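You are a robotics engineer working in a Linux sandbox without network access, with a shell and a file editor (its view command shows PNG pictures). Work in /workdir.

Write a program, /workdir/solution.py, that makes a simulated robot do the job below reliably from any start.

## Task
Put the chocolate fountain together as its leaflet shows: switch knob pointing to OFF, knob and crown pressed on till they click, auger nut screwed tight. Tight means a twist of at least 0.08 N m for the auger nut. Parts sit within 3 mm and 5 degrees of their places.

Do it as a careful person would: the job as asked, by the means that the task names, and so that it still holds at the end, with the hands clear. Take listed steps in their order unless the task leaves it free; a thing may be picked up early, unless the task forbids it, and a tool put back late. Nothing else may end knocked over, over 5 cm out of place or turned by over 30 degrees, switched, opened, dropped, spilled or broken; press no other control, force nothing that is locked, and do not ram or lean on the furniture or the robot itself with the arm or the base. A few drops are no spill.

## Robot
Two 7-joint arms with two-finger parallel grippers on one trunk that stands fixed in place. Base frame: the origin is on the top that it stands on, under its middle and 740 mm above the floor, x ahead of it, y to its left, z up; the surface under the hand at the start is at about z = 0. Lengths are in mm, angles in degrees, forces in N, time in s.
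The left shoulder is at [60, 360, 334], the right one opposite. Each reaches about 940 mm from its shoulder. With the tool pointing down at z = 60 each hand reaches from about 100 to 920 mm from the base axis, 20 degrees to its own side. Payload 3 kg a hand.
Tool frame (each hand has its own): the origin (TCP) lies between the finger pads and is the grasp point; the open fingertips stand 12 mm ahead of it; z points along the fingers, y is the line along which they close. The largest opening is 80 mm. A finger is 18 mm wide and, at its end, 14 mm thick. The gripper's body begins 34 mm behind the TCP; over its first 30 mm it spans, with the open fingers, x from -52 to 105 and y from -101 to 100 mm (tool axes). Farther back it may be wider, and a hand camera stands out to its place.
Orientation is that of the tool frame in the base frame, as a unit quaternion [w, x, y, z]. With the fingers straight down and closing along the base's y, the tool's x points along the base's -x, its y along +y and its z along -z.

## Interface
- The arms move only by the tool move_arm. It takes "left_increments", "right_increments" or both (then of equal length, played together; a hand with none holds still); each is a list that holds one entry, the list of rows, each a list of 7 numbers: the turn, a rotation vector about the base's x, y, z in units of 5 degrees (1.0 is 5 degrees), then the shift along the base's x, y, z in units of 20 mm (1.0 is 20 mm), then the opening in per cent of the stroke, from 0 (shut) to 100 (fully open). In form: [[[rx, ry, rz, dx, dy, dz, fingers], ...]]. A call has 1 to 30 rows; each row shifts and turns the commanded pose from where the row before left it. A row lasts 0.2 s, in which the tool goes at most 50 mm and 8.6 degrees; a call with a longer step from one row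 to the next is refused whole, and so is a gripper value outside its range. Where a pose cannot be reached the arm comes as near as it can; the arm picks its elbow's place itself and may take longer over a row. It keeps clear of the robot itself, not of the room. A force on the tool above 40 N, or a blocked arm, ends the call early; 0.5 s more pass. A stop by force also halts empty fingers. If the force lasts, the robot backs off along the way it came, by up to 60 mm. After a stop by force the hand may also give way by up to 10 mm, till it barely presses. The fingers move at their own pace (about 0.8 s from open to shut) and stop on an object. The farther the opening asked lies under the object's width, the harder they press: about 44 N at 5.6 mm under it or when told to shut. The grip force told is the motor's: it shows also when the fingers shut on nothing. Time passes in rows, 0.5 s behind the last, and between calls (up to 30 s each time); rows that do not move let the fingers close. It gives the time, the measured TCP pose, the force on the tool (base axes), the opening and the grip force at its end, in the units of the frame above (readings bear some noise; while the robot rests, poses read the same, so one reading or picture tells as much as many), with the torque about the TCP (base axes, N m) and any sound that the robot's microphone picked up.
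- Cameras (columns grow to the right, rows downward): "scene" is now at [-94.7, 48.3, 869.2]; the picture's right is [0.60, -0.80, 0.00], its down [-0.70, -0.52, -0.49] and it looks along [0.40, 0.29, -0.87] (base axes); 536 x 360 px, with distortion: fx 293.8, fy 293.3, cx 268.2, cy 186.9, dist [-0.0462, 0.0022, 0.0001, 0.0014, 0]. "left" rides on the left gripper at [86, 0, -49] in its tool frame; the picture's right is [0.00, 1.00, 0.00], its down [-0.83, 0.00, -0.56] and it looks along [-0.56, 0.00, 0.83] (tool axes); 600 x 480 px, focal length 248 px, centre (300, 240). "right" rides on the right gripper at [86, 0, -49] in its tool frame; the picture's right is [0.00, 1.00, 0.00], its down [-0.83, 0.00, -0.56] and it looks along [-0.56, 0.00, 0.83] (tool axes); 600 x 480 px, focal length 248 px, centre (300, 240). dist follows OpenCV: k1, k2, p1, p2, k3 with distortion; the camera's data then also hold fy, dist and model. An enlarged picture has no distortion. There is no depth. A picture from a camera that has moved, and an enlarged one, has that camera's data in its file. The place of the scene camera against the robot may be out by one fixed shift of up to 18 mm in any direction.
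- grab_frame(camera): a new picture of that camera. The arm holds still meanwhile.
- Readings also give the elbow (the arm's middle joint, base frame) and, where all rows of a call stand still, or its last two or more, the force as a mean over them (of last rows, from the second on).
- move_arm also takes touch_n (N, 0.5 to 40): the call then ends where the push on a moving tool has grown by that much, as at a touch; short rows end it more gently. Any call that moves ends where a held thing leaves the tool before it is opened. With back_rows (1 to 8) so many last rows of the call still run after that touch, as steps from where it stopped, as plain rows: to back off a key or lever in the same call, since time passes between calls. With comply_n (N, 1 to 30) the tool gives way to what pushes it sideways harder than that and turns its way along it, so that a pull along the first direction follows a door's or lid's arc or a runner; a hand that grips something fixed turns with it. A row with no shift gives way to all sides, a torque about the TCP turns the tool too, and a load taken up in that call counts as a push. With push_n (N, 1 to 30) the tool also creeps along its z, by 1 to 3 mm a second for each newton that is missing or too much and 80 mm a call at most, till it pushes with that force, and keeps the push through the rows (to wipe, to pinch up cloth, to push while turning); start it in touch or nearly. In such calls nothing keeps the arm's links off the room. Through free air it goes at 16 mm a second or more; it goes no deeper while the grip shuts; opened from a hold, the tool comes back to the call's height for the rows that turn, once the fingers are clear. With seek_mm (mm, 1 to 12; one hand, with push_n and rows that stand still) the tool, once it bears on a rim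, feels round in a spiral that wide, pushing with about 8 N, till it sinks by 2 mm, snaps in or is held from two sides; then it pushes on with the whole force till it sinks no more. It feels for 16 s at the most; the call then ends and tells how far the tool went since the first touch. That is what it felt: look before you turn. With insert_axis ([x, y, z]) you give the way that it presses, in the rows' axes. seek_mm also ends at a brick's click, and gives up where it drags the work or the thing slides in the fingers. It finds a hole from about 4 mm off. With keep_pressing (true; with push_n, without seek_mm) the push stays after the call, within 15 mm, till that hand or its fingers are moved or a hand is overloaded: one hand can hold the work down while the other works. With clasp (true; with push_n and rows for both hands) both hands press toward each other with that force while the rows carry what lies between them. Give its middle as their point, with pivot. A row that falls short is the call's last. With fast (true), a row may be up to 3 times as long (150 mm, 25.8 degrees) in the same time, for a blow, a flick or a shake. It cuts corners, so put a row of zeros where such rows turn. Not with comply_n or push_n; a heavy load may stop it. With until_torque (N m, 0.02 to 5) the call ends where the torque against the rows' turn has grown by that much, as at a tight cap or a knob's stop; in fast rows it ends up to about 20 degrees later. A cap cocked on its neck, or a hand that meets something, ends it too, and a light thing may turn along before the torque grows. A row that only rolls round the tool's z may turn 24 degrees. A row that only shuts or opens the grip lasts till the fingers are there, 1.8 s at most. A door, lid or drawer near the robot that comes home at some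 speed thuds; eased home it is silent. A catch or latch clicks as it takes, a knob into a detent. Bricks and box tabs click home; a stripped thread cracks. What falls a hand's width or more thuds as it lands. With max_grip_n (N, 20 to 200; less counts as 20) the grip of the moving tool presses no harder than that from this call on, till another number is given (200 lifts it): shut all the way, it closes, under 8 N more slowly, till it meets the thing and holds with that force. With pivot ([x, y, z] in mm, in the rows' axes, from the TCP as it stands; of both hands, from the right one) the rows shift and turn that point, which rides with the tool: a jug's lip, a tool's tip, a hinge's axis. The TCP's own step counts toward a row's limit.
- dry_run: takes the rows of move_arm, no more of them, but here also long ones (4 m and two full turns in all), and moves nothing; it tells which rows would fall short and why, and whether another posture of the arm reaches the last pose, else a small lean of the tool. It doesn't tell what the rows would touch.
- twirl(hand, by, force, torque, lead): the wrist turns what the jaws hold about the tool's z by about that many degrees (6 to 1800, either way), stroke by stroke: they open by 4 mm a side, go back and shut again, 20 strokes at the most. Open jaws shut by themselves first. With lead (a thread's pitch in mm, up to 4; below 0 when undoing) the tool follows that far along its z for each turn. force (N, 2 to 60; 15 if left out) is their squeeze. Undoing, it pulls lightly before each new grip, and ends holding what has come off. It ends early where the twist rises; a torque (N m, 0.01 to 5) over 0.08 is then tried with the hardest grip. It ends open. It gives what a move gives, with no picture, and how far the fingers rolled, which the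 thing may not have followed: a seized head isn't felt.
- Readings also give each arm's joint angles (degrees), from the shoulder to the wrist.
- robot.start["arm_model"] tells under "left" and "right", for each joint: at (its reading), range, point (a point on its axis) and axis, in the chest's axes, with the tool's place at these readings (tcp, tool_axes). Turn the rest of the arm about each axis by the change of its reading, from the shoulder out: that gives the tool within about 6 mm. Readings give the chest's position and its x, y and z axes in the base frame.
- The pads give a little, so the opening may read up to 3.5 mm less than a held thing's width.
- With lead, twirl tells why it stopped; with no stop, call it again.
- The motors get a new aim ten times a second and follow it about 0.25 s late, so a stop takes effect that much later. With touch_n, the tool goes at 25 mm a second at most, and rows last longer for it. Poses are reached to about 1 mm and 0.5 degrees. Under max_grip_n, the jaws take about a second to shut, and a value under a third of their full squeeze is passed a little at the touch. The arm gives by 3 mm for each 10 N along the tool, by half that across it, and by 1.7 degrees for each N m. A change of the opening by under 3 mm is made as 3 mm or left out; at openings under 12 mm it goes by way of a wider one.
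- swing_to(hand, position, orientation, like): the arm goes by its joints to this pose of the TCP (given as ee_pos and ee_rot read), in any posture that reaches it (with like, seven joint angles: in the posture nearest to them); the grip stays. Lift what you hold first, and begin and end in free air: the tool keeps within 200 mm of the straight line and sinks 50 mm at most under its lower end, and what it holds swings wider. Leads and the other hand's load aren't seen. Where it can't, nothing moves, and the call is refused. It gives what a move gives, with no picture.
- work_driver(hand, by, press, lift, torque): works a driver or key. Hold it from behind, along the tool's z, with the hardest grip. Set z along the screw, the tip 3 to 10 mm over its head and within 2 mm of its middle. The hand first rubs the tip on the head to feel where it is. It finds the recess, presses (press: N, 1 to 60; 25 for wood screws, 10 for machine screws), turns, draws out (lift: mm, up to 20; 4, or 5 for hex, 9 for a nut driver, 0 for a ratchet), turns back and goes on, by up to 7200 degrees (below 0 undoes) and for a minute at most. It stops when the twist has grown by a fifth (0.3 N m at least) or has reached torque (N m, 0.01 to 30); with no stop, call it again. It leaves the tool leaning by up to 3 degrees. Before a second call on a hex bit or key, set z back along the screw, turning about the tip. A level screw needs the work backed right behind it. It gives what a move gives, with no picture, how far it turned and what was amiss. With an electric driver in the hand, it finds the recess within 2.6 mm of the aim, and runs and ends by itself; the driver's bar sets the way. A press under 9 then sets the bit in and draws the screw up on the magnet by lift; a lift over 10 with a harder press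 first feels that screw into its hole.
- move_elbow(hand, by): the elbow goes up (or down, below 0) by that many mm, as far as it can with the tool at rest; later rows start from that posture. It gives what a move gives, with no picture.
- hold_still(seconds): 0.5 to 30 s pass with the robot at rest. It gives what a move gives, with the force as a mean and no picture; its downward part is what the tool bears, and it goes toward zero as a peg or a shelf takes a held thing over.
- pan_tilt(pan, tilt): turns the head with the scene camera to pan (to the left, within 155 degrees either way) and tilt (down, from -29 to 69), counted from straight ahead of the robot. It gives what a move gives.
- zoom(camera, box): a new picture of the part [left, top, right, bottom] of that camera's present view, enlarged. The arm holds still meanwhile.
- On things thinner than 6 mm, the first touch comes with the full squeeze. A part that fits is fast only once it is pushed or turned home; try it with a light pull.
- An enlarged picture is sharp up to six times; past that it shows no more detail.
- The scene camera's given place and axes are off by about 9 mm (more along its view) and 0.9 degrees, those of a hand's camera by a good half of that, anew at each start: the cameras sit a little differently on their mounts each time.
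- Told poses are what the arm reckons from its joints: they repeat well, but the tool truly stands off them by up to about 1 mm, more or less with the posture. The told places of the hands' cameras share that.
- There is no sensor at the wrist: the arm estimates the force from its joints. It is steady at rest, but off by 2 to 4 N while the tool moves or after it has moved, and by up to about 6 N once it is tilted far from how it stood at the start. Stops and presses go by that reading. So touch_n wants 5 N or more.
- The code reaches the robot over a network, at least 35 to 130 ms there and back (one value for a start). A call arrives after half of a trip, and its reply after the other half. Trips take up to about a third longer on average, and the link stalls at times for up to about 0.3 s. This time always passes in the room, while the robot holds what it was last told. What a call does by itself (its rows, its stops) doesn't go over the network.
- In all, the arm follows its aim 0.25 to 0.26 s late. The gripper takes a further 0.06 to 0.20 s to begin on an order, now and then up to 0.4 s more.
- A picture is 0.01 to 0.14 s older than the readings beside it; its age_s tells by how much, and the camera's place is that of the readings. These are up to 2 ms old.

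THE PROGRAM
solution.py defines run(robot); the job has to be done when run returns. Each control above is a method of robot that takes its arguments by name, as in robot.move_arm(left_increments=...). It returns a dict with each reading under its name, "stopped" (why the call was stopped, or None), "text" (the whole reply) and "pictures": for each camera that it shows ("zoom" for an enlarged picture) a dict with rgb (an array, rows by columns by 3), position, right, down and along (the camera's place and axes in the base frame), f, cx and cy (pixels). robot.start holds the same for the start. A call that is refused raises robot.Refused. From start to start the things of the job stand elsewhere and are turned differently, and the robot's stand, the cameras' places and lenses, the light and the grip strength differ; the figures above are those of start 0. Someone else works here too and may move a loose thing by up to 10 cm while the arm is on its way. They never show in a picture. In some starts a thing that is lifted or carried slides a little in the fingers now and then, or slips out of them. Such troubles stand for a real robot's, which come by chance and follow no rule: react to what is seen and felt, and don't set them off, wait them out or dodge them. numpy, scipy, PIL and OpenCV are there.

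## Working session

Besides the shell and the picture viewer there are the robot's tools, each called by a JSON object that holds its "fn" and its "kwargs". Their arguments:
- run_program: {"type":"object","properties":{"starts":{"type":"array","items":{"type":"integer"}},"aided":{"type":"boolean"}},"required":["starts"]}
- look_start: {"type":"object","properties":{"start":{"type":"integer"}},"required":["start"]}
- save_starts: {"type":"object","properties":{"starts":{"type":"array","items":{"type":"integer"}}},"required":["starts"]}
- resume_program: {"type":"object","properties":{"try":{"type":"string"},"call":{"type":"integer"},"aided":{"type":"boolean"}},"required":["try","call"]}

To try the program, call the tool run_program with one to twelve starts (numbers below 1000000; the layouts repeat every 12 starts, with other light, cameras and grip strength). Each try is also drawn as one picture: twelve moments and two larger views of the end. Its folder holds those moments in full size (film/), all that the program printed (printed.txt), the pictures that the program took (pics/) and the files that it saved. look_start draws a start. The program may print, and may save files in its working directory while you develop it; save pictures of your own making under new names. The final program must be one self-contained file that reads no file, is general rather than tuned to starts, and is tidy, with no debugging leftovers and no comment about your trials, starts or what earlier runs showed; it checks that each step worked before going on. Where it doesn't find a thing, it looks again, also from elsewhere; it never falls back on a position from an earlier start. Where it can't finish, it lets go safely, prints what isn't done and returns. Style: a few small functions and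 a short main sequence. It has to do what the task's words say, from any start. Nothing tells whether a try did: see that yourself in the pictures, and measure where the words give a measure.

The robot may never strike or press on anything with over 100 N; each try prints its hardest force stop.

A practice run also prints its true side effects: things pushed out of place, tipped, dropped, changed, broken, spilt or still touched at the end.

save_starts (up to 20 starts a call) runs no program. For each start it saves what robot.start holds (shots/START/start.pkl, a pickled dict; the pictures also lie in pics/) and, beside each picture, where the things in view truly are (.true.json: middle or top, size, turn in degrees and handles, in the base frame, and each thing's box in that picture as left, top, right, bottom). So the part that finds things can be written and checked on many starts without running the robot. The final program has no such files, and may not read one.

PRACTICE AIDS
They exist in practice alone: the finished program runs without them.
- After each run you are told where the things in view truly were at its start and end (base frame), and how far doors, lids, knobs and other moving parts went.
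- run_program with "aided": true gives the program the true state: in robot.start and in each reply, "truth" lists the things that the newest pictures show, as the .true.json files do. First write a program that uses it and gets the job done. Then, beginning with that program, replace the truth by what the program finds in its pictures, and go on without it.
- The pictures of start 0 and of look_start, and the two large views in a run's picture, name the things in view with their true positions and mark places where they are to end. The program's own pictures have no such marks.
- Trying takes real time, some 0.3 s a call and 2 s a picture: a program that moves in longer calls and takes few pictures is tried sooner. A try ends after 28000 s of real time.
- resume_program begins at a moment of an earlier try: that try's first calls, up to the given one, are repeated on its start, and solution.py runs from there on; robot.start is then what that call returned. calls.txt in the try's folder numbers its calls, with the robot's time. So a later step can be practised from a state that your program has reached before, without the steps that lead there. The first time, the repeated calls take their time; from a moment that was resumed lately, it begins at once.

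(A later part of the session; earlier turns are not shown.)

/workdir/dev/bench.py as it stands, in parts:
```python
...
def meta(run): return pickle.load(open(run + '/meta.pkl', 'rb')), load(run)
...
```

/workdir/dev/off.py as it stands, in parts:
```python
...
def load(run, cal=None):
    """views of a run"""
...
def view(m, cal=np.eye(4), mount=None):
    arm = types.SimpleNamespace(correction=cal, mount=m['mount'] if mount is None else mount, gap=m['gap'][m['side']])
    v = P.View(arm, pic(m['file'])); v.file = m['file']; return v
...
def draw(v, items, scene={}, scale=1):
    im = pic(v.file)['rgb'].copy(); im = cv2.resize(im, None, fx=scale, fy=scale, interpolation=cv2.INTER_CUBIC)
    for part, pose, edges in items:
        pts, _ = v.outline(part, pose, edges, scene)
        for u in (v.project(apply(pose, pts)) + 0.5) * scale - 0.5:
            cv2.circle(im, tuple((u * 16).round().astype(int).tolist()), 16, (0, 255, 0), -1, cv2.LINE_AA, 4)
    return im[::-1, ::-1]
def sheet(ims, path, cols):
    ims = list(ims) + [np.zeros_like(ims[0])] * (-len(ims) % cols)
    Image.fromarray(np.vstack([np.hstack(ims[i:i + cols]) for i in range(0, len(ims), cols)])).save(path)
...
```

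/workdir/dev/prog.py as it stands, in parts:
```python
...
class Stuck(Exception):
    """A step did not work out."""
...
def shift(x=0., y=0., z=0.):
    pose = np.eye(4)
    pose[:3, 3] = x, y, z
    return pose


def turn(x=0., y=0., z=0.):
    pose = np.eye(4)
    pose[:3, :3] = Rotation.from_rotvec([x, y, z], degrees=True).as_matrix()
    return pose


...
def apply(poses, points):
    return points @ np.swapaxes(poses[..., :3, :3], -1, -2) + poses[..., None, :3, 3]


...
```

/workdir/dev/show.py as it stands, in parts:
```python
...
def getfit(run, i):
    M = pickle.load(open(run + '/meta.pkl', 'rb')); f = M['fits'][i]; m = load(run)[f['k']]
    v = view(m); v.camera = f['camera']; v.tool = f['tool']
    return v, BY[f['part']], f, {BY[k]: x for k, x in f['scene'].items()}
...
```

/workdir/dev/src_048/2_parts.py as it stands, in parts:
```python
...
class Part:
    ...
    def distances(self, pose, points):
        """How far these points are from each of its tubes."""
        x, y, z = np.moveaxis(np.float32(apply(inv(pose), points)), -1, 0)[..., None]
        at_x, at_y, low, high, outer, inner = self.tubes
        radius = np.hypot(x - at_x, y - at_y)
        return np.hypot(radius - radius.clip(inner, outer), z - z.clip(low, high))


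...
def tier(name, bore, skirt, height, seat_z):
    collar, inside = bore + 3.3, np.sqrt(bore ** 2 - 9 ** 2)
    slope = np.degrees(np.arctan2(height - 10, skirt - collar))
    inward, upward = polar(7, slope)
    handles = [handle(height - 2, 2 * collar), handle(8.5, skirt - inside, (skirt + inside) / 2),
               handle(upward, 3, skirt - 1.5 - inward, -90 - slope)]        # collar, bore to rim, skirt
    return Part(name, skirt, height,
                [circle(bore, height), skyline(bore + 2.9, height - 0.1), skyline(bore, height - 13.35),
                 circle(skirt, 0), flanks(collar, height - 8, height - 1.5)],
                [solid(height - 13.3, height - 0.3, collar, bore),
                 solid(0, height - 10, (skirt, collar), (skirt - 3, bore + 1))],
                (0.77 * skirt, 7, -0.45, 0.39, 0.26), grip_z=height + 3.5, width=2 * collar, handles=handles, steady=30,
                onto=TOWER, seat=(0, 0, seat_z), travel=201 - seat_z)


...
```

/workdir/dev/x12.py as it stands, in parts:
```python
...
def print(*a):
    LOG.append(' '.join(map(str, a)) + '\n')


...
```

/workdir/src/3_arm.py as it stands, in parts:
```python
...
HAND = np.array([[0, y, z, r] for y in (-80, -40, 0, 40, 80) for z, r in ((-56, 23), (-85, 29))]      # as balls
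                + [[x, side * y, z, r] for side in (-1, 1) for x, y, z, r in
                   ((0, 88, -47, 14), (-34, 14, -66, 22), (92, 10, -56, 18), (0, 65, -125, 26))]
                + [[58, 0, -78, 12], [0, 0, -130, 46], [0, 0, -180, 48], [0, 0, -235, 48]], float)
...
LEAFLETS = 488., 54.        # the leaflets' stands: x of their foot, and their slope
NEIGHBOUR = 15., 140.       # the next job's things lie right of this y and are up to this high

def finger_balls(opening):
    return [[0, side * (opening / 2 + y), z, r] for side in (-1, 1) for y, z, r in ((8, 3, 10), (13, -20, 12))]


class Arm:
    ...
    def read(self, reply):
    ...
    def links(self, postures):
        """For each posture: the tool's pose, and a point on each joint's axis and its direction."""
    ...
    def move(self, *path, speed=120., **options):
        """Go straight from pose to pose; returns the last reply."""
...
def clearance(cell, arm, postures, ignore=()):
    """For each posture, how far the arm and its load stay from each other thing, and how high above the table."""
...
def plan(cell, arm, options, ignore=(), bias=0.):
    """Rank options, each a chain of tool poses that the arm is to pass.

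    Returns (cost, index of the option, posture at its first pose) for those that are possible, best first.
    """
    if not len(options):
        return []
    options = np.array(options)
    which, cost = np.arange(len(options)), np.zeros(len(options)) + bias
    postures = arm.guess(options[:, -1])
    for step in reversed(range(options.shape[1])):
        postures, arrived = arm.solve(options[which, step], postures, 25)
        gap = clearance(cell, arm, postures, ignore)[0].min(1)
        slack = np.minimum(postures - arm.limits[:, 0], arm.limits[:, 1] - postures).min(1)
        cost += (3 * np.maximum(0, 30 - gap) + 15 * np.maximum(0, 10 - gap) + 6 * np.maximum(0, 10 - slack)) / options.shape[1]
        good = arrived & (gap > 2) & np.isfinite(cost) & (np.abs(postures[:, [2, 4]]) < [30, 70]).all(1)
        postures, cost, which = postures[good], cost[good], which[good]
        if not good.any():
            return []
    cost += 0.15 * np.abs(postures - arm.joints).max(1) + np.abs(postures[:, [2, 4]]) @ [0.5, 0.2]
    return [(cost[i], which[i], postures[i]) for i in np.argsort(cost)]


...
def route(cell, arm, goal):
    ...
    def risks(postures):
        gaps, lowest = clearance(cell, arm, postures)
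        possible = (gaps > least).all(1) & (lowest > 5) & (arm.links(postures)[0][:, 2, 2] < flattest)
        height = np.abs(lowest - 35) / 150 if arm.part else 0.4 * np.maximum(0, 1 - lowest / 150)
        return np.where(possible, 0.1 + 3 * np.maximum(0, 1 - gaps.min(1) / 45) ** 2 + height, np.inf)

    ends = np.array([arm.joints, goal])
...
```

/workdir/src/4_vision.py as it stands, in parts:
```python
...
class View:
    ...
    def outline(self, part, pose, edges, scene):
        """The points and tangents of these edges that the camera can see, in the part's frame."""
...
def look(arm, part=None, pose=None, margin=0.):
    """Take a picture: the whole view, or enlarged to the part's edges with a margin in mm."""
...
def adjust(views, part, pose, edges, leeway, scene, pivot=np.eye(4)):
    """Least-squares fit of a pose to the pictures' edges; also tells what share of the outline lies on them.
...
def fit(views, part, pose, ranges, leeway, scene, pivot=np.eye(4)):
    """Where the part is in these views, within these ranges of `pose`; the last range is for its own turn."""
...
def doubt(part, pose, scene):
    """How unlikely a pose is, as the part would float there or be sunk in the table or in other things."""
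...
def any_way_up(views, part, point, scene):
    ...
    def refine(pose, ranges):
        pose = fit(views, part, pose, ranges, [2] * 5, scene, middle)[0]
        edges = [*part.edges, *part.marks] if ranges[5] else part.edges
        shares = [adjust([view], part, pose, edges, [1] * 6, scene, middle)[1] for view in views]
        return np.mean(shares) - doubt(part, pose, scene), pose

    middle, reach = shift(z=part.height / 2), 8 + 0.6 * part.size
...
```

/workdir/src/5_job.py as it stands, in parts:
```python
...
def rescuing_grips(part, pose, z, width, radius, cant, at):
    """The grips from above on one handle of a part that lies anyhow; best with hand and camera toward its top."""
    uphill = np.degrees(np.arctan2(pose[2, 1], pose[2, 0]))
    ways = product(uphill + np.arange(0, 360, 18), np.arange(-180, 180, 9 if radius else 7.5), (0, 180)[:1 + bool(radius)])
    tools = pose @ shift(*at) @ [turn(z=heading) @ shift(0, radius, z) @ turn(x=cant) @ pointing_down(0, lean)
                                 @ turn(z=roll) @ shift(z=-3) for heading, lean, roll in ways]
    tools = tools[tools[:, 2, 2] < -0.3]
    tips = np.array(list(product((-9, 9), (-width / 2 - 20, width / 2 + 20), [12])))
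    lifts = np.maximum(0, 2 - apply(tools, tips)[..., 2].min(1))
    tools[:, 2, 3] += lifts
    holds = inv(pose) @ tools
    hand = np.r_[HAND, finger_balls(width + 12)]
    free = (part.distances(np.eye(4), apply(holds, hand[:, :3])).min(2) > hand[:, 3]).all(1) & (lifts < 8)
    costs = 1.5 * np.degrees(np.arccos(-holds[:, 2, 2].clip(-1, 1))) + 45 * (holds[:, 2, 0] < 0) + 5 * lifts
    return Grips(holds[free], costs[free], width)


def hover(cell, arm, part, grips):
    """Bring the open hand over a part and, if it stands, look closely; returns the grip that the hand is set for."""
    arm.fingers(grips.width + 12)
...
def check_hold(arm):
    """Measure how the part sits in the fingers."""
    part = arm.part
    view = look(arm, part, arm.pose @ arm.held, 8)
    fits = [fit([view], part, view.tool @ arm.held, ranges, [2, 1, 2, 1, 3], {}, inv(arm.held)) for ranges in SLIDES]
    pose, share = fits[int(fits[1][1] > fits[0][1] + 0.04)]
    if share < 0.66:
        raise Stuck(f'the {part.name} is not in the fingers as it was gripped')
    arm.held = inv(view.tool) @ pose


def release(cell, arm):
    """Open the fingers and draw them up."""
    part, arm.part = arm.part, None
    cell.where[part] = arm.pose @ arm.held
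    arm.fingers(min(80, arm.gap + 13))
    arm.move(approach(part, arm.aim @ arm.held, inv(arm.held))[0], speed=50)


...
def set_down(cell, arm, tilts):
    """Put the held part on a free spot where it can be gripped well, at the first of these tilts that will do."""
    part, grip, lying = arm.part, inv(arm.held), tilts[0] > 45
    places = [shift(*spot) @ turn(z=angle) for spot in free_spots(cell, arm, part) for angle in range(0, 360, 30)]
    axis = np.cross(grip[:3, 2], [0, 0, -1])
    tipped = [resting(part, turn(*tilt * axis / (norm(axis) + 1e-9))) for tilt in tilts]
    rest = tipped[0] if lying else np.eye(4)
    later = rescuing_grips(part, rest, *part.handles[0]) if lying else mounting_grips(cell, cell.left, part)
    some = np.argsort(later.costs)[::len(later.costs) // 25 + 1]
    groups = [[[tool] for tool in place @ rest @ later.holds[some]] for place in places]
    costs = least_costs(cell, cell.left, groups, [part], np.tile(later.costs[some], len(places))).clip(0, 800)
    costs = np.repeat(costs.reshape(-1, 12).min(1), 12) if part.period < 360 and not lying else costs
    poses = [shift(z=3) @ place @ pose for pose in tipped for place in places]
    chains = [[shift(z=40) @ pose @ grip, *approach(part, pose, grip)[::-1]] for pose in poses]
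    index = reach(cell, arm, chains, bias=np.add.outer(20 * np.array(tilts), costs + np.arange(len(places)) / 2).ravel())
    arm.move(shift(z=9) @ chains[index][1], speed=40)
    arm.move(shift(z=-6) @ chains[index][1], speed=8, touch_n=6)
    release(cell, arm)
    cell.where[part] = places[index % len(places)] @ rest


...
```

```bash
cd /workdir; sed -n '/INJECTED drop of small/,$p' runs/049_start83/log.txt | cut -c1-200 | head -30; sed -n '/INJECTED drop of medium/,$p' runs/049_start80/log.txt | cut -c1-200 | head -24
```

```text
INJECTED drop of small tier at row 12: part near [431. 470. 223.] heard thud
Trouble: the small tier slipped out of the fingers.
TRUE small tier [385.0, 296.0, 12.0] [0.0, 24.0] yaw 93.0 tilt 180
[572] t=1169.9 any_way_up small tier from [381.37 298.09  12.  ] middle [384.56 296.8   12.44] axis [-0.  0. -1.] tilt 180 share 0.92 (38s)
TRUE small tier [385.0, 296.0, 12.0] [0.0, 24.0] yaw 93.0 tilt 180
TRUE small tier [385.0, 296.0, 12.0] [0.0, 24.0] yaw 93.0 tilt 180
   survey: {'base': [381, 482], 'small tier': [385, 297]} missing []
[577] t=1201.6 reach [401. 262.  55.] lean 36 q [-24.  27.  38. 137. -22.  61.  13.] plan-q [ 40.  -6. -37.   1.  18.  -3. -14.] err 0.3/0.1 (4.1s)
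[583] t=1219.0 reach [396. 109. 355.] lean 84 q [ -84.   54.   99.  145.   36.   62. -114.] plan-q [ 108.  -59. -116.   -5.   34.   38.  -24.] err 0.5/0.2 (12.9s)
[584] t=1219.0 fit#200 small tier at [422.76 104.09 350.22] yaw -160.4 tilt 63.3 moved [ 2.55  3.16 -0.44] [ 3.73 -0.05  0.52] share 0.27 (0.2s)
[584] t=1219.0 fit#201 small tier at [410.54  85.61 350.07] yaw -164.3 tilt 61.7 moved [ -9.67 -15.31  -0.59] [ 1.83 -0.27 -6.07] share 0.26 (0.1s)
Trouble: the small tier is not in the fingers as it was gripped.
[587] t=1231.5 reach [313. 111. 373.] lean 98 q [-69.  47.  89. 138.  38.  95. -72.] plan-q [ 101.  -42. -108.   -5.   20.   33.  -26.] err 0.3/0.1 (12.6s)
[588] t=1231.5 fit#202 small tier at [325.89 101.62 352.31] yaw 156.9 tilt 64.9 moved [6.12 1.17 1.92] [7.19 3.01 2.41] share 0.42 (0.3s)
[588] t=1231.5 fit#203 small tier at [327.26 105.73 348.29] yaw 166.8 tilt 54.3 moved [ 7.5   5.27 -2.1 ] [-2.6   8.27 11.31] share 0.49 (0.2s)
Trouble: the small tier is not in the fingers as it was gripped.
[591] t=1246.7 reach [313.  12. 373.] lean 98 q [-50.  47.  85. 132.  44.  86. -72.] plan-q [  93.  -37. -103.   -4.   25.   36.  -20.] err 0.4/0.1 (23.1s)
[592] t=1246.7 fit#204 small tier at [326.59   6.05 348.72] yaw 155.4 tilt 62.5 moved [ 6.71  4.38 -2.06] [ 1.78 -1.81  0.69] share 0.48 (0.5s)
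[592] t=1246.7 fit#205 small tier at [326.41   6.05 348.39] yaw 156.9 tilt 61.1 moved [ 6.53  4.39 -2.39] [ 0.76 -0.82  1.98] share 0.48 (0.2s)
Trouble: the small tier is not in the fingers as it was gripped.
[595] t=1258.2 reach [313.  11. 373.] lean 99 q [-50.  47.  84. 131.  45.  87. -73.] plan-q [  93.  -37. -103.   -4.   25.   36.  -19.] err 0.2/0.2 (12.0s)
[596] t=1258.2 fit#206 small tier at [327.33   5.21 349.  ] yaw 153.7 tilt 64.6 moved [ 7.09  4.41 -1.97] [ 4.94 -1.37 -0.77] share 0.49 (0.1s)
[596] t=1258.2 fit#207 small tier at [326.2    3.13 350.76] yaw 161.9 tilt 57.9 moved [ 5.96  2.34 -0.21] [-0.51  2.97  6.5 ] share 0.42 (0.1s)
Trouble: the small tier is not in the fingers as it was gripped.
[599] t=1269.6 reach [313.  11. 374.] lean 98 q [-50.  46.  84. 131.  45.  87. -73.] plan-q [  93.  -36. -103.   -4.   25.   36.  -19.] err 0.4/0.1 (11.0s)
[600] t=1269.6 fit#208 small tier at [322.88  -2.05 352.7 ] yaw 163.2 tilt 56.7 moved [ 3.03 -2.73  1.88] [-0.52  6.91  7.83] share 0.41 (0.3s)
[600] t=1269.6 fit#209 small tier at [326.51   5.27 348.45] yaw 155.7 tilt 61.1 moved [ 6.66  4.6  -2.37] [ 0.66 -0.93  0.82] share 0.37 (0.2s)
Trouble: the small tier is not in the fingers as it was gripped.
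Not done: small tier, crown, auger nut
[602] t=1279.3 reach [313.  11. 373.] lean 98 q [-50.  46.  84. 131.  45.  87. -73.] plan-q [  93.  -36. -103.   -4.   25.   36.  -19.] err 0.3/0.3 (13.8s)
INJECTED drop of medium tier at row 13: part near [347. 484. 250.] heard thud
Trouble: the medium tier slipped out of the fingers.
TRUE medium tier [327.0, 388.0, 21.0] [-21.0, 63.0] yaw 12.0 tilt 154
[308] t=479.5 any_way_up medium tier from [316. 382.  12.] middle [326.84 389.29  21.42] axis [ 0.24  0.39 -0.89] tilt 153 share 0.89 (61s)
TRUE medium tier [327.0, 388.0, 21.0] [-21.0, 63.0] yaw 12.0 tilt 154
TRUE medium tier [327.0, 388.0, 21.0] [-21.0, 63.0] yaw 12.0 tilt 154
   survey: {'base': [370, 481], 'medium tier': [324, 384]} missing []
[315] t=509.4 reach [391. 371.  76.] lean 40 q [ 33.  13. -22. 150. -32.  51. -22.] plan-q [-29.  -1.  28.  -1.  -6.   3.   5.] err 0.7/0.2 (6.2s)
TRUE medium tier [270.0, 378.0, 13.0] [0.0, 25.0] yaw 21.0 tilt 180
[335] t=544.5 any_way_up medium tier from [270.04 404.19  21.42] middle [270.3  379.01  12.06] axis [-0.    0.01 -1.  ] tilt 179 share 0.93 (88s)
TRUE medium tier [270.0, 378.0, 13.0] [0.0, 25.0] yaw 21.0 tilt 180
TRUE medium tier [270.0, 378.0, 13.0] [0.0, 25.0] yaw 21.0 tilt 180
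   survey: {'base': [370, 481], 'medium tier': [270, 379]} missing []
[340] t=577.2 reach [261. 332.  49.] lean 46 q [ 33.  11.  -9. 163. -28.  50.  -6.] plan-q [-28.   0.  26.  -0.  -7.   2.   5.] err 0.2/0.3 (4.7s)
[346] t=594.1 reach [289. 114. 357.] lean 75 q [  46.  -32.  -32.  158.   57.   81. -125.] plan-q [-9.  3.  8. -1.  3.  4. -2.] err 0.4/0.1 (12.3s)
[347] t=594.1 fit#130 medium tier at [320.38  97.49 352.38] yaw 64.1 tilt 59.5 moved [ 0.24 -2.57  2.41] [-1.81 -2.25 -0.76] share 0.31 (0.4s)
[347] t=594.1 fit#131 medium tier at [320.8   98.3  352.49] yaw 58.1 tilt 65.0 moved [ 0.66 -1.76  2.52] [ 4.51 -2.4  -1.5 ] share 0.34 (0.3s)
Trouble: the medium tier is not in the fingers as it was gripped.
[350] t=601.3 reach [394.  17. 366.] lean 78 q [  54.    5.  -34.  124.   66.  104. -115.] plan-q [-17.  -1.  17.   0.  -1.  -1.   1.] err 0.5/0.2 (7.2s)
[351] t=601.3 fit#132 medium tier at [423.22   0.02 354.92] yaw 18.0 tilt 67.3 moved [ 3.55 -0.07  5.36] [ 4.12 -7.3  -3.95] share 0.46 (0.8s)
[351] t=601.3 fit#133 medium tier at [420.88  -1.97 354.04] yaw 22.6 tilt 59.5 moved [ 1.2  -2.06  4.48] [-0.12  0.5  -1.25] share 0.39 (0.5s)
Trouble: the medium tier is not in the fingers as it was gripped.
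[354] t=608.4 reach [289. 114. 357.] lean 75 q [  46.  -32.  -32.  158.   57.   81. -124.] plan-q [-9.  3.  9. -0.  3.  4. -3.] err 0.3/0.2 (7.6s)
[355] t=608.4 fit#134 medium tier at [320.48  98.   352.86] yaw 63.2 tilt 62.7 moved [ 0.01 -2.03  3.09] [ 1.34 -2.77  0.74] share 0.32 (0.6s)
```

View /workdir/runs/049_start80/film.png

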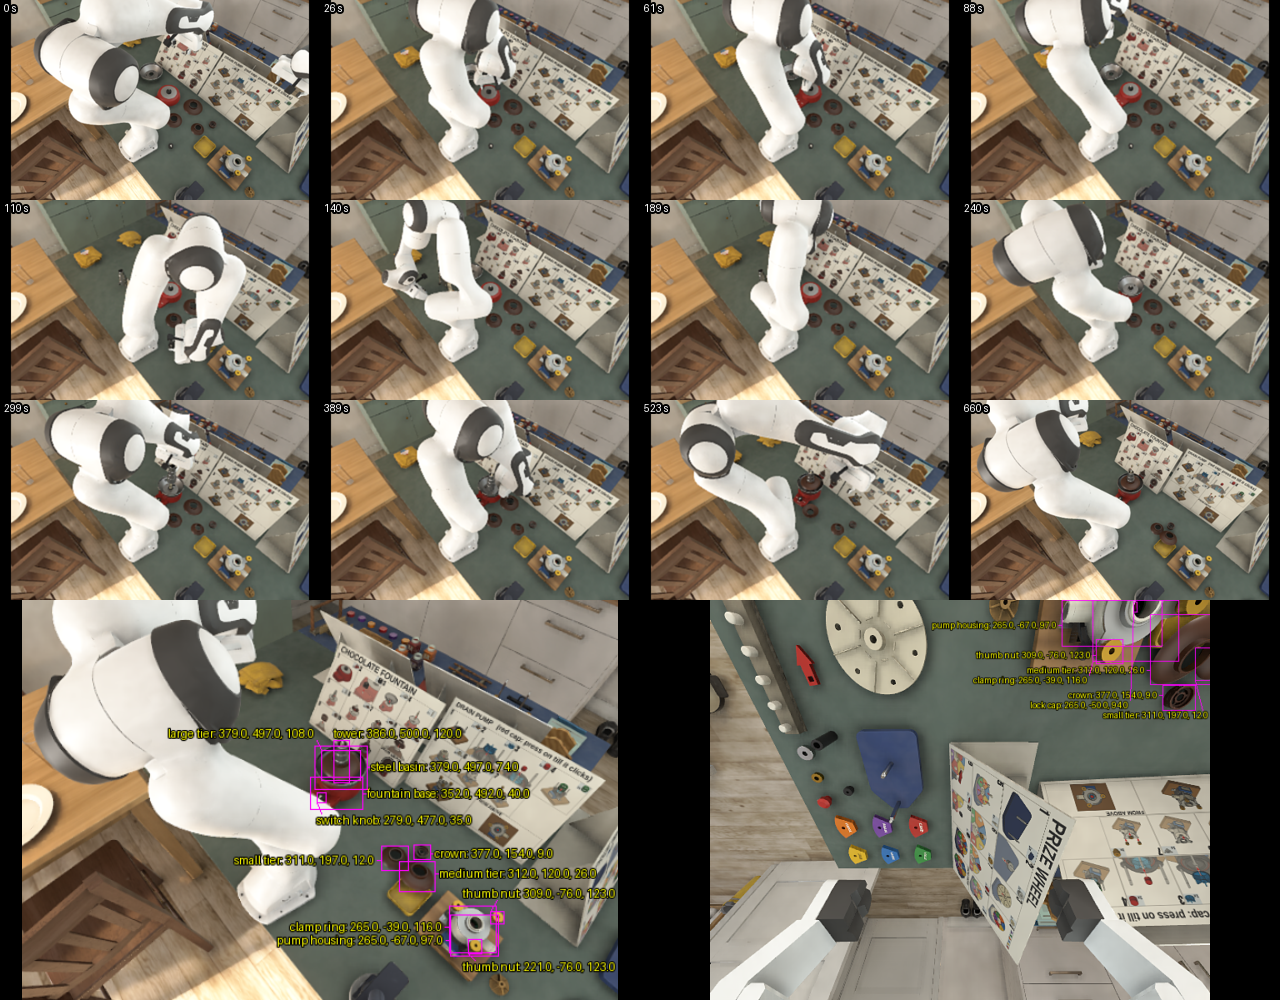

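```bash
cd /workdir/dev; export OMP_NUM_THREADS=1 OPENBLAS_NUM_THREADS=1; cat show.py | head -20; python3 show.py 049_start83 a.png 3 1 200 202; cp ../v/a.png ../v/b1.png;  python3 show.py 049_start80 a.png 3 1 130 132; cp ../v/a.png ../v/b2.png; grep -n "small tier at\|small tier HELD" ../runs/049_start82/log.txt | tail -8 | cut -c1-150; sed -n '/INJECTED drop of auger nut/,$p' ../runs/049_start85/log.txt | grep -v "TRUE\|survey" | cut -c1-190 | head -22
```

```text
"""python3 dev/show.py RUN out.png cols scale fit#... : overlays of fits"""
from off import *
BY = {p.name: p for p in vars(P).values() if isinstance(p, P.Part)}
def getfit(run, i):
    M = pickle.load(open(run + '/meta.pkl', 'rb')); f = M['fits'][i]; m = load(run)[f['k']]
    v = view(m); v.camera = f['camera']; v.tool = f['tool']
    return v, BY[f['part']], f, {BY[k]: x for k, x in f['scene'].items()}
if __name__ == '__main__':
    run = glob.glob('/workdir/runs/' + sys.argv[1] + '*')[0]; ims = []
    for a in sys.argv[5:]:
        v, part, f, scene = getfit(run, int(a.rstrip('r')))
        ims.append(draw(v, [] if a.endswith('r') else [(part, f['out'], [*part.edges, *part.marks])], scene, float(sys.argv[4])))
    sheet(ims, '/workdir/v/' + sys.argv[2], int(sys.argv[3]))
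165:[409] t=697.8 fit#150 small tier at [319.51  98.96 352.08] yaw -19.2 tilt 52.3 moved [ 0.2  -0.5   2.57] [-6.63  3.47  4.72] share 0.41 (0.1s)
166:[409] t=697.8 fit#151 small tier at [319.29  98.64 351.71] yaw -23.6 tilt 51.6 moved [-0.03 -0.83  2.2 ] [-5.21  7.43  0.49] share 0.42 (0.1s)
169:[413] t=704.5 fit#152 small tier at [418.94  -1.84 352.81] yaw -29.9 tilt 63.7 moved [-0.31 -0.74  2.6 ] [ 2.82 -2.72 -4.3 ] share 0.39 (0.5s)
170:[413] t=704.5 fit#153 small tier at [418.29  -3.77 353.56] yaw -31.2 tilt 65.0 moved [-0.97 -2.67  3.35] [ 3.07 -4.74 -5.38] share 0.38 (0.4s)
173:[417] t=711.8 fit#154 small tier at [321.6  102.77 349.05] yaw -23.1 tilt 60.0 moved [ 2.29  3.29 -1.24] [1.43 2.74 2.2 ] share 0.37 (0.7s)
174:[417] t=711.8 fit#155 small tier at [318.85  97.46 353.1 ] yaw -19.6 tilt 50.9 moved [-0.45 -2.02  2.81] [-5.82  8.8   4.8 ] share 0.39 (0.6s)
178:[420] t=717.9 fit#156 small tier at [418.76  -0.21 349.89] yaw -28.4 tilt 63.2 moved [-0.37  0.4  -0.81] [ 1.59 -3.35 -2.63] share 0.38 (0.4s)
179:[420] t=717.9 fit#157 small tier at [419.35   0.76 349.67] yaw -30.2 tilt 56.0 moved [ 0.21  1.37 -1.04] [-2.64  3.37 -5.47] share 0.40 (0.2s)
INJECTED drop of auger nut at row 8: part near [ 88. 748. 146.] heard thud
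Trouble: the auger nut slipped out of the fingers.
[635] t=1172.7 any_way_up auger nut from [151.54 808.87  11.5 ] middle [149.3  809.41  11.68] axis [ 0.1   0.99 -0.13] tilt 98 share 0.78 (35s)
[640] t=1205.8 reach [150. 821.  60.] lean 7 q [ -46.   24.  -30.  136.   25.   32. -193.] plan-q [-33.  -4.  30.   1. -23.  -3.  17.] err 0.5/0.2 (10.6s)
[646] t=1219.0 reach [100. 795.  59.] lean 0 q [ -50.   20.  -29.  147.   31.   19. -198.] plan-q [-35.  -3.  29.   2. -31.  -4.  23.] err 0.2/0.2 (7.0s)
[648] t=1223.1 move_arm stopped=stopped in row 10 (left hand): TOUCH z=[100.7, 795.2, 14.1] F=[-0.7, 2.5, 1.4] gap=22.4 {}
[667] t=1256.8 any_way_up auger nut from [100.14 789.5   11.8 ] middle [ 98.19 792.03  11.23] axis [ 0.06  0.99 -0.14] tilt 98 share 0.76 (26s)
[671] t=1281.4 reach [100. 822.  55.] lean 30 q [-50.  36. -36. 120.  23.  64. -16.] plan-q [-35.  -6.  36.   1. -22.  -3.  16.] err 0.2/0.2 (3.2s)
[677] t=1293.8 reach [100. 796.  61.] lean 23 q [-45.  28. -38. 131.  24.  52. -14.] plan-q [-39.  -6.  38.   1. -22.  -4.  16.] err 0.4/0.1 (6.4s)
[679] t=1298.0 move_arm stopped=stopped in row 10 (left hand): TOUCH z=[99.3, 796.0, 16.8] F=[-1.6, 1.5, 2.0] gap=22.4 {}
[698] t=1329.1 any_way_up auger nut from [100.19 789.5   11.8 ] middle [103.65 791.5   11.7 ] axis [ 0.    0.99 -0.12] tilt 97 share 0.76 (12s)
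[702] t=1347.2 reach [103. 820.  56.] lean 30 q [-45.  38. -40. 120.  28.  65. -16.] plan-q [-39.  -9.  40.   1. -25.  -6.  18.] err 0.4/0.2 (3.0s)
[708] t=1359.3 reach [100. 795.  61.] lean 23 q [-40.  31. -44. 131.  30.  54. -16.] plan-q [-45.  -9.  43.   1. -27.  -6.  19.] err 0.3/0.2 (5.4s)
[710] t=1363.5 move_arm stopped=stopped in row 10 (left hand): TOUCH z=[99.4, 795.9, 18.1] F=[-3.8, 2.7, 1.8] gap=22.4 {}
[729] t=1394.5 any_way_up auger nut from [ 99.72 789.5   11.8 ] middle [ 95.97 791.76  11.67] axis [-0.01  0.99 -0.14] tilt 98 share 0.79 (25s)
[733] t=1417.6 reach [ 96. 822.  56.] lean 30 q [-44.  40. -43. 119.  30.  67. -18.] plan-q [-42. -10.  42.   1. -27.  -6.  20.] err 0.2/0.2 (2.9s)
[739] t=1430.1 reach [100. 796.  61.] lean 23 q [-37.  32. -46. 131.  31.  54. -19.] plan-q [-48. -10.  46.   1. -29.  -6.  21.] err 0.4/0.2 (5.7s)
[741] t=1434.0 move_arm stopped=stopped in row 10 (left hand): TOUCH z=[100.0, 795.2, 16.7] F=[-2.0, 1.3, 1.0] gap=22.4 {}
[760] t=1464.6 any_way_up auger nut from [100.25 789.5   11.8 ] middle [102.28 791.17  11.54] axis [ 0.05  0.99 -0.12] tilt 97 share 0.77 (13s)
[764] t=1484.7 reach [104. 819.  56.] lean 30 q [-41.  40. -45. 120.  30.  66. -20.] plan-q [-44. -11.  44.   1. -29.  -7.  21.] err 0.7/0.2 (4.9s)
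[770] t=1497.4 reach [100. 795.  60.] lean 22 q [-36.  33. -48. 131.  34.  55. -18.] plan-q [-49. -11.  47.   2. -30.  -7.  22.] err 0.5/0.1 (5.5s)
[772] t=1501.4 move_arm stopped=stopped in row 10 (left hand): TOUCH z=[99.8, 797.0, 16.6] F=[-0.9, -0.2, 2.4] gap=22.4 {}
```

View /workdir/v/b1.png

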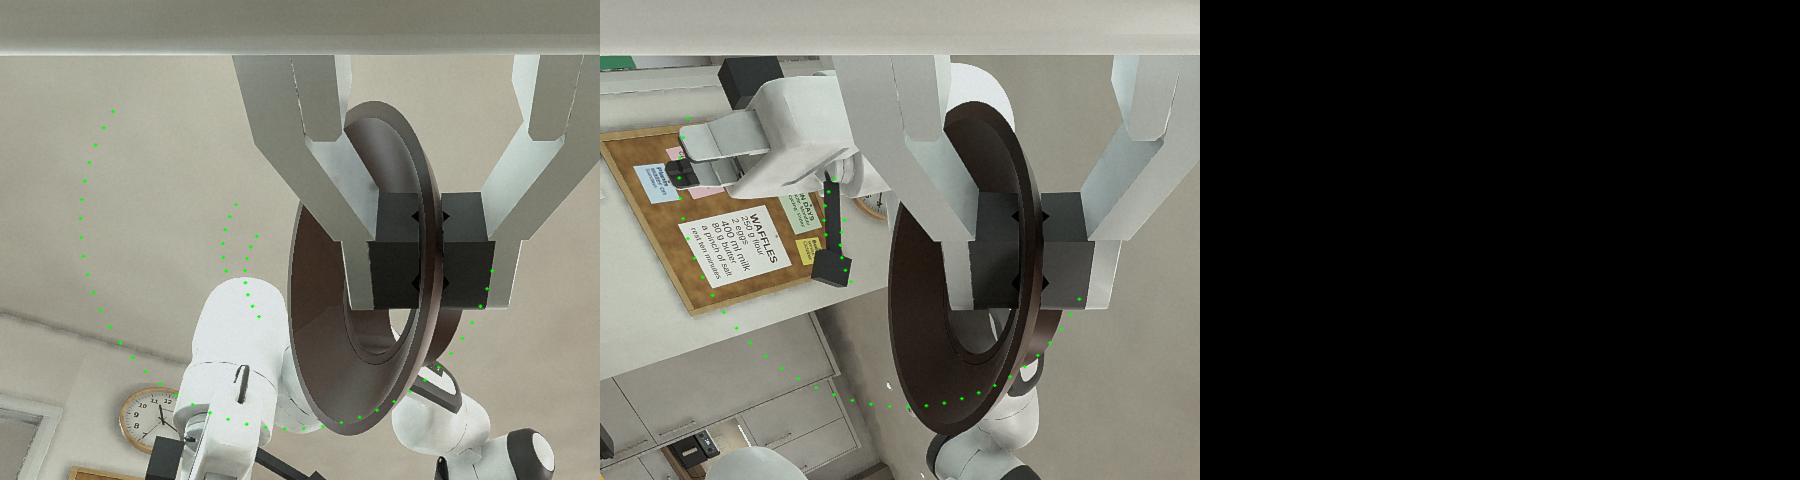

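View /workdir/v/b2.png

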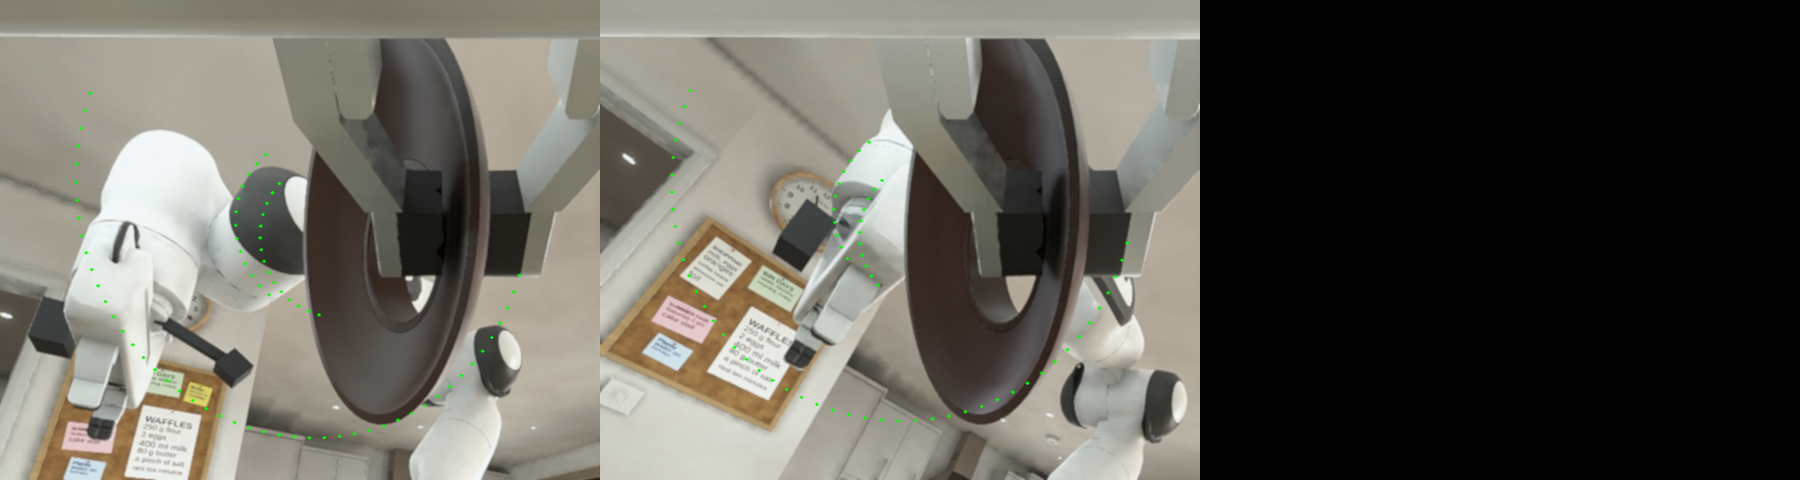

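```bash
cd /workdir/dev; export OMP_NUM_THREADS=1 OPENBLAS_NUM_THREADS=1; python3 - <<'E'
from off import *
BY = {p.name: p for p in vars(P).values() if isinstance(p, P.Part)}
ims = []
for r, name, lo in ('049_start86', 'basin', .9), ('049_start88', 'auger', .58), ('049_start81', 'auger nut', .7), ('049_start90', 'medium tier', .8):
    run = '/workdir/runs/' + r; M = pickle.load(open(run + '/meta.pkl', 'rb')); ms = load(run)
    i, s = next((i, s) for i, s in enumerate(s for s in M['searches'] if s['kind'] == 'close') if s['part'] == name and s['share'] > lo); print(r, i)
    for k in range(s['k'], s['k'] + s['n']):
        v = view(ms[k], M['cal']['left']); part = BY[name]
        ims.append(cv2.resize(draw(v, [(part, s['out'], [*part.edges, *part.marks])], {BY[a]: b for a, b in s['scene'].items()}), (400, 320), interpolation=cv2.INTER_AREA))
sheet(ims, '/workdir/v/a.png', 4)
E
```

```text
049_start86 2
049_start88 5
049_start81 11
049_start90 1
```

View /workdir/v/a.png

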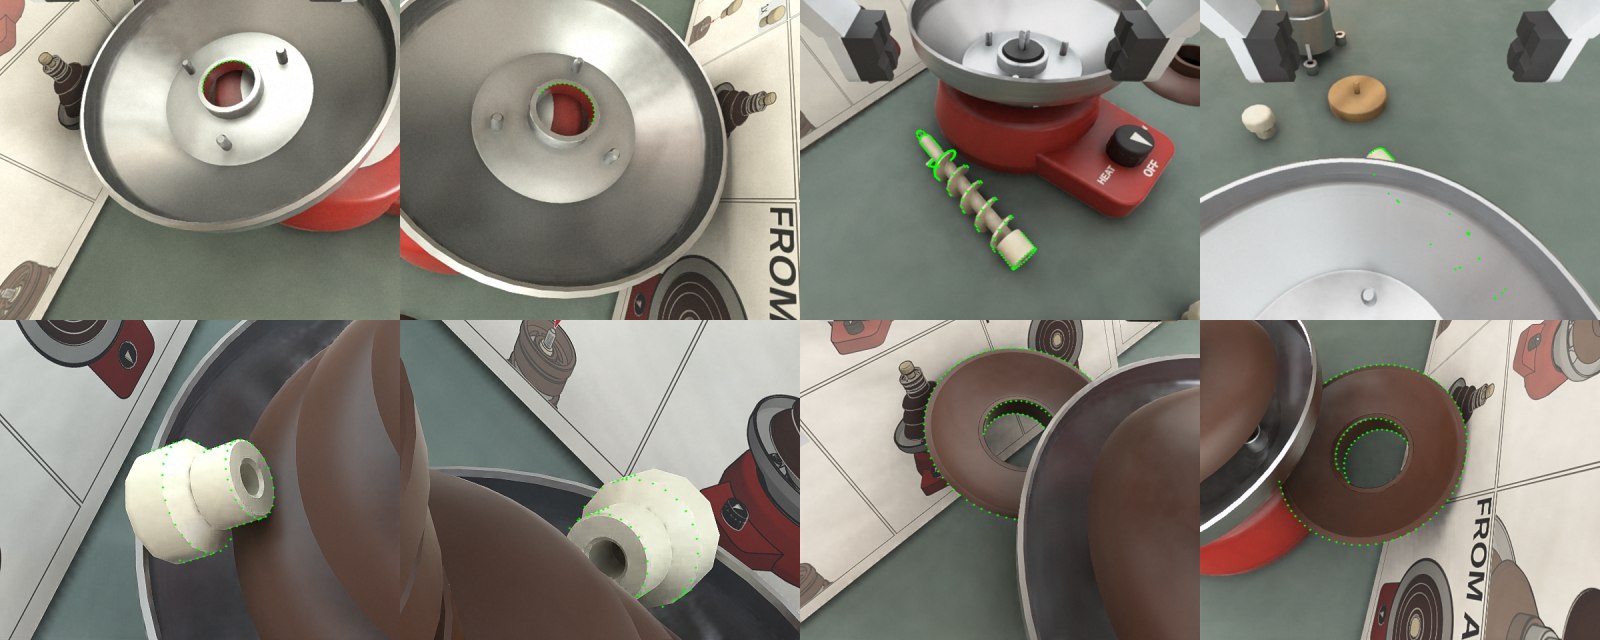

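```bash
cd /workdir; export OMP_NUM_THREADS=1 OPENBLAS_NUM_THREADS=1; cp -r src dev/src_049; python3 - <<'E'
def edit(p, *pairs):
    s = open(p).read()
    for a, b in pairs:
        assert s.count(a) == 1, (p, a, s.count(a))
        s = s.replace(a, b)
    open(p, 'w').write(s)
def between(p, a, b, new):
    s = open(p).read(); i = s.index(a); j = s.index(b, i); open(p, 'w').write(s[:i] + new + s[j:])

edit('src/3_arm.py',
 ("        gap = clearance(cell, arm, postures, ignore)[0].min(1)\n",
  "        gap = np.concatenate([clearance(cell, arm, some, ignore)[0].min(1)\n                              for some in np.array_split(postures, len(postures) // 150 + 1)])\n"),
 ("        cost += (3 * np.maximum(0, 30 - gap) + 15 * np.maximum(0, 10 - gap) + 6 * np.maximum(0, 10 - slack)) / options.shape[1]\n",
  "        shortfalls = np.maximum(0, [30 - gap, 10 - gap, 10 - slack, options[which, step, 0, 3] - BRINK])\n        cost += [3, 15, 6, 4] @ shortfalls / options.shape[1]\n"),
 ("        possible = (gaps > least).all(1) & (lowest > 5) & (arm.links(postures)[0][:, 2, 2] < flattest)\n        height = np.abs(lowest - 35) / 150 if arm.part else 0.4 * np.maximum(0, 1 - lowest / 150)\n        return np.where(possible, 0.1 + 3 * np.maximum(0, 1 - gaps.min(1) / 45) ** 2 + height, np.inf)\n",
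  "        tools = arm.links(postures)[0]\n        possible = (gaps > least).all(1) & (lowest > 5) & (tools[:, 2, 2] < flattest)\n        if arm.part:\n            exposure = np.abs(lowest - 35) / 150 + np.maximum(0, tools[:, 0, 3] - BRINK) / 50\n        else:\n            exposure = 0.4 * np.maximum(0, 1 - lowest / 150)\n        return np.where(possible, 0.1 + 3 * np.maximum(0, 1 - gaps.min(1) / 45) ** 2 + exposure, np.inf)\n"),
 ("NEIGHBOUR = ", "BRINK = 340.                # beyond this x the hand has little room between the fountain and the leaflets\nNEIGHBOUR = "))
edit('src/2_parts.py', ("handles=handles, steady=30,", "handles=handles, steady=65,"))
edit('src/4_vision.py',
 ("""        edges = [*part.edges, *part.marks] if ranges[5] else part.edges
        shares = [adjust([view], part, pose, edges, [1] * 6, scene, middle)[1] for view in views]
        return np.mean(shares) - doubt(part, pose, scene), pose
""", """        edges = [*part.edges, *part.rough, *(part.marks if ranges[5] else ())]
        counts = [len(view.outline(part, pose, edges, scene)[0]) for view in views]
        shares = [adjust([view], part, pose, edges, [1] * 6, scene, middle)[1] for view in views]
        return np.dot(counts, shares) / max(sum(counts), 40) - doubt(part, pose, scene), pose
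"""))
edit('src/5_job.py',
 ("""    hand = np.r_[HAND, finger_balls(width + 12)]
    free = (part.distances(np.eye(4), apply(holds, hand[:, :3])).min(2) > hand[:, 3]).all(1) & (lifts < 8)
    costs = 1.5 * np.degrees(np.arccos(-holds[:, 2, 2].clip(-1, 1))) + 45 * (holds[:, 2, 0] < 0) + 5 * lifts
""", """    hand = np.r_[HAND, finger_balls(width + 12)]
    balls = apply(holds, hand[:, :3])
    free = (part.distances(np.eye(4), balls).min(2) > hand[:, 3]).all(1) & (lifts < 8)
    heights = [np.sin(np.radians(part.steady)), np.cos(np.radians(part.steady))]
    heights = np.dstack([norm(balls[..., :2], axis=2), balls[..., 2]]) @ heights - hand[:, 3]
    stands = heights[:, :len(HAND)].min(1) > 10
    costs = 1.5 * np.degrees(np.arccos(-holds[:, 2, 2].clip(-1, 1))) + 150 * ~stands + 5 * lifts
"""),
 ("best with hand and camera toward its top.", "best those by which it can be stood up."),
 ("""    if share < 0.66:
        raise Stuck(f'the {part.name} is not in the fingers as it was gripped')
""", """    if share < 0.66:
        view = look(arm)
        swung = [turn(x, y) @ arm.held for x, y in product(range(-60, 61, 30), repeat=2)]
        pose, share = max((fit([view], part, view.tool @ held, [10, 10, 12, 18, 18, 25], [2] * 5, {}, inv(held))
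                           for held in swung), key=lambda found: found[1])
    if share < 0.66:
        raise Stuck(f'the {part.name} is not to be seen in the fingers')
"""),
 ("""    arm.move(shift(z=9) @ chains[index][1], speed=40)
    arm.move(shift(z=-6) @ chains[index][1], speed=8, touch_n=6)
    release(cell, arm)
    cell.where[part] = places[index % len(places)] @ rest
""", """    if not arm.move(shift(z=9) @ chains[index][1], speed=25, touch_n=8)['stopped']:
        arm.move(shift(z=-6) @ chains[index][1], speed=8, touch_n=6)
    release(cell, arm)
    cell.where[part] = shift(z=-3) @ poses[index]
"""))
E
dev/build.sh > /dev/null; cd dev; cat t32.py | head -30; cat > t39.py <<'E'
# swung in-hand fits
from show import *
from itertools import product
ims = []
for r, i in [a.split(':') for a in sys.argv[1:]]:
    v, part, f, scene = getfit('/workdir/runs/' + r, int(i)); held0 = inv(v.tool) @ f['pose']; t0 = time.time()
    res = sorted(((*P.fit([v], part, v.tool @ held, [10, 10, 12, 18, 18, 25], [2] * 5, {}, inv(held))[::-1],) for held in [turn(x, y) @ held0 for x, y in product(range(-60, 61, 30), repeat=2)]), key=lambda e: -e[0])
    print(r, i, part.name, round(time.time() - t0), [(round(float(s), 2), len(v.outline(part, p, part.edges, {})[0]), (inv(v.tool) @ p)[:3, 2].round(1).tolist()) for s, p in res[:4]])
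    ims.append(cv2.resize(draw(v, [(part, res[0][1], [*part.edges, *part.marks])]), (400, 320), interpolation=cv2.INTER_AREA))
sheet(ims, '/workdir/v/a.png', 4)
E
python3 t39.py 049_start83:200 049_start83:202 049_start80:130 049_start80:132 049_start82:150 049_start82:152
```

```text
# refit all in-hand pictures with the narrow and the wide ranges
from off import *
from prog import *
BY = {p.name: p for p in vars(P).values() if isinstance(p, Part)}
for run in sys.argv[1:]:
    ms = load(run); meta = pickle.load(open(run + '/meta.pkl', 'rb'))
    for i, f in enumerate(meta['fits']):
        if f['pivot'][2, 2] < 0 and f['ranges'][5] < 10:
            v = view(ms[f['k']]); v.camera = f['camera']; part = BY[f['part']]
            wide, s = fit(v, part, f['pose'], SLIDES[1], f['leeway'], {}, f['pivot'])
            d, r = difference(np.eye(4), inv(f['out']) @ wide)
            if not part.period: r[2] = 0
            if norm(d) > 0.8 or norm(r) > 2 or f['share'] < 0.75: print(run[-11:], i, part.name, f"{f['share']:.2f} -> {s:.2f}", d, r, 'TAKEN' * int(s > f['share'] + 0.04), flush=True)
049_start83 200 small tier 2 [(0.87, 9, [0.2, 0.9, 0.3]), (0.51, 50, [-0.4, -0.8, 0.4]), (0.51, 73, [0.1, -0.5, 0.9]), (0.51, 59, [-0.6, -0.7, 0.4])]
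049_start83 202 small tier 2 [(0.76, 47, [-0.4, -0.8, 0.4]), (0.76, 60, [0.5, -0.3, 0.8]), (0.7, 13, [0.3, 0.9, 0.2]), (0.6, 56, [0.5, -0.2, 0.9])]
049_start80 130 medium tier 2 [(0.59, 52, [0.1, -1.0, 0.2]), (0.59, 22, [0.1, 1.0, 0.3]), (0.44, 72, [-0.5, -0.8, 0.3]), (0.43, 96, [-0.2, -0.4, 0.9])]
049_start80 132 medium tier 2 [(0.59, 52, [0.2, -0.9, 0.4]), (0.56, 26, [0.1, 1.0, 0.2]), (0.54, 31, [0.2, 0.5, 0.8]), (0.51, 33, [-0.4, 0.8, 0.3])]
049_start82 150 small tier 2 [(0.78, 63, [0.4, -0.5, 0.8]), (0.69, 16, [0.2, 0.9, 0.2]), (0.59, 19, [-0.1, 0.8, 0.6]), (0.55, 19, [-0.8, 0.5, -0.2])]
049_start82 152 small tier 2 [(0.76, 62, [0.4, -0.5, 0.8]), (0.66, 16, [0.2, 0.9, 0.3]), (0.56, 65, [0.3, -0.3, 0.9]), (0.55, 23, [-0.3, 0.7, 0.6])]
```

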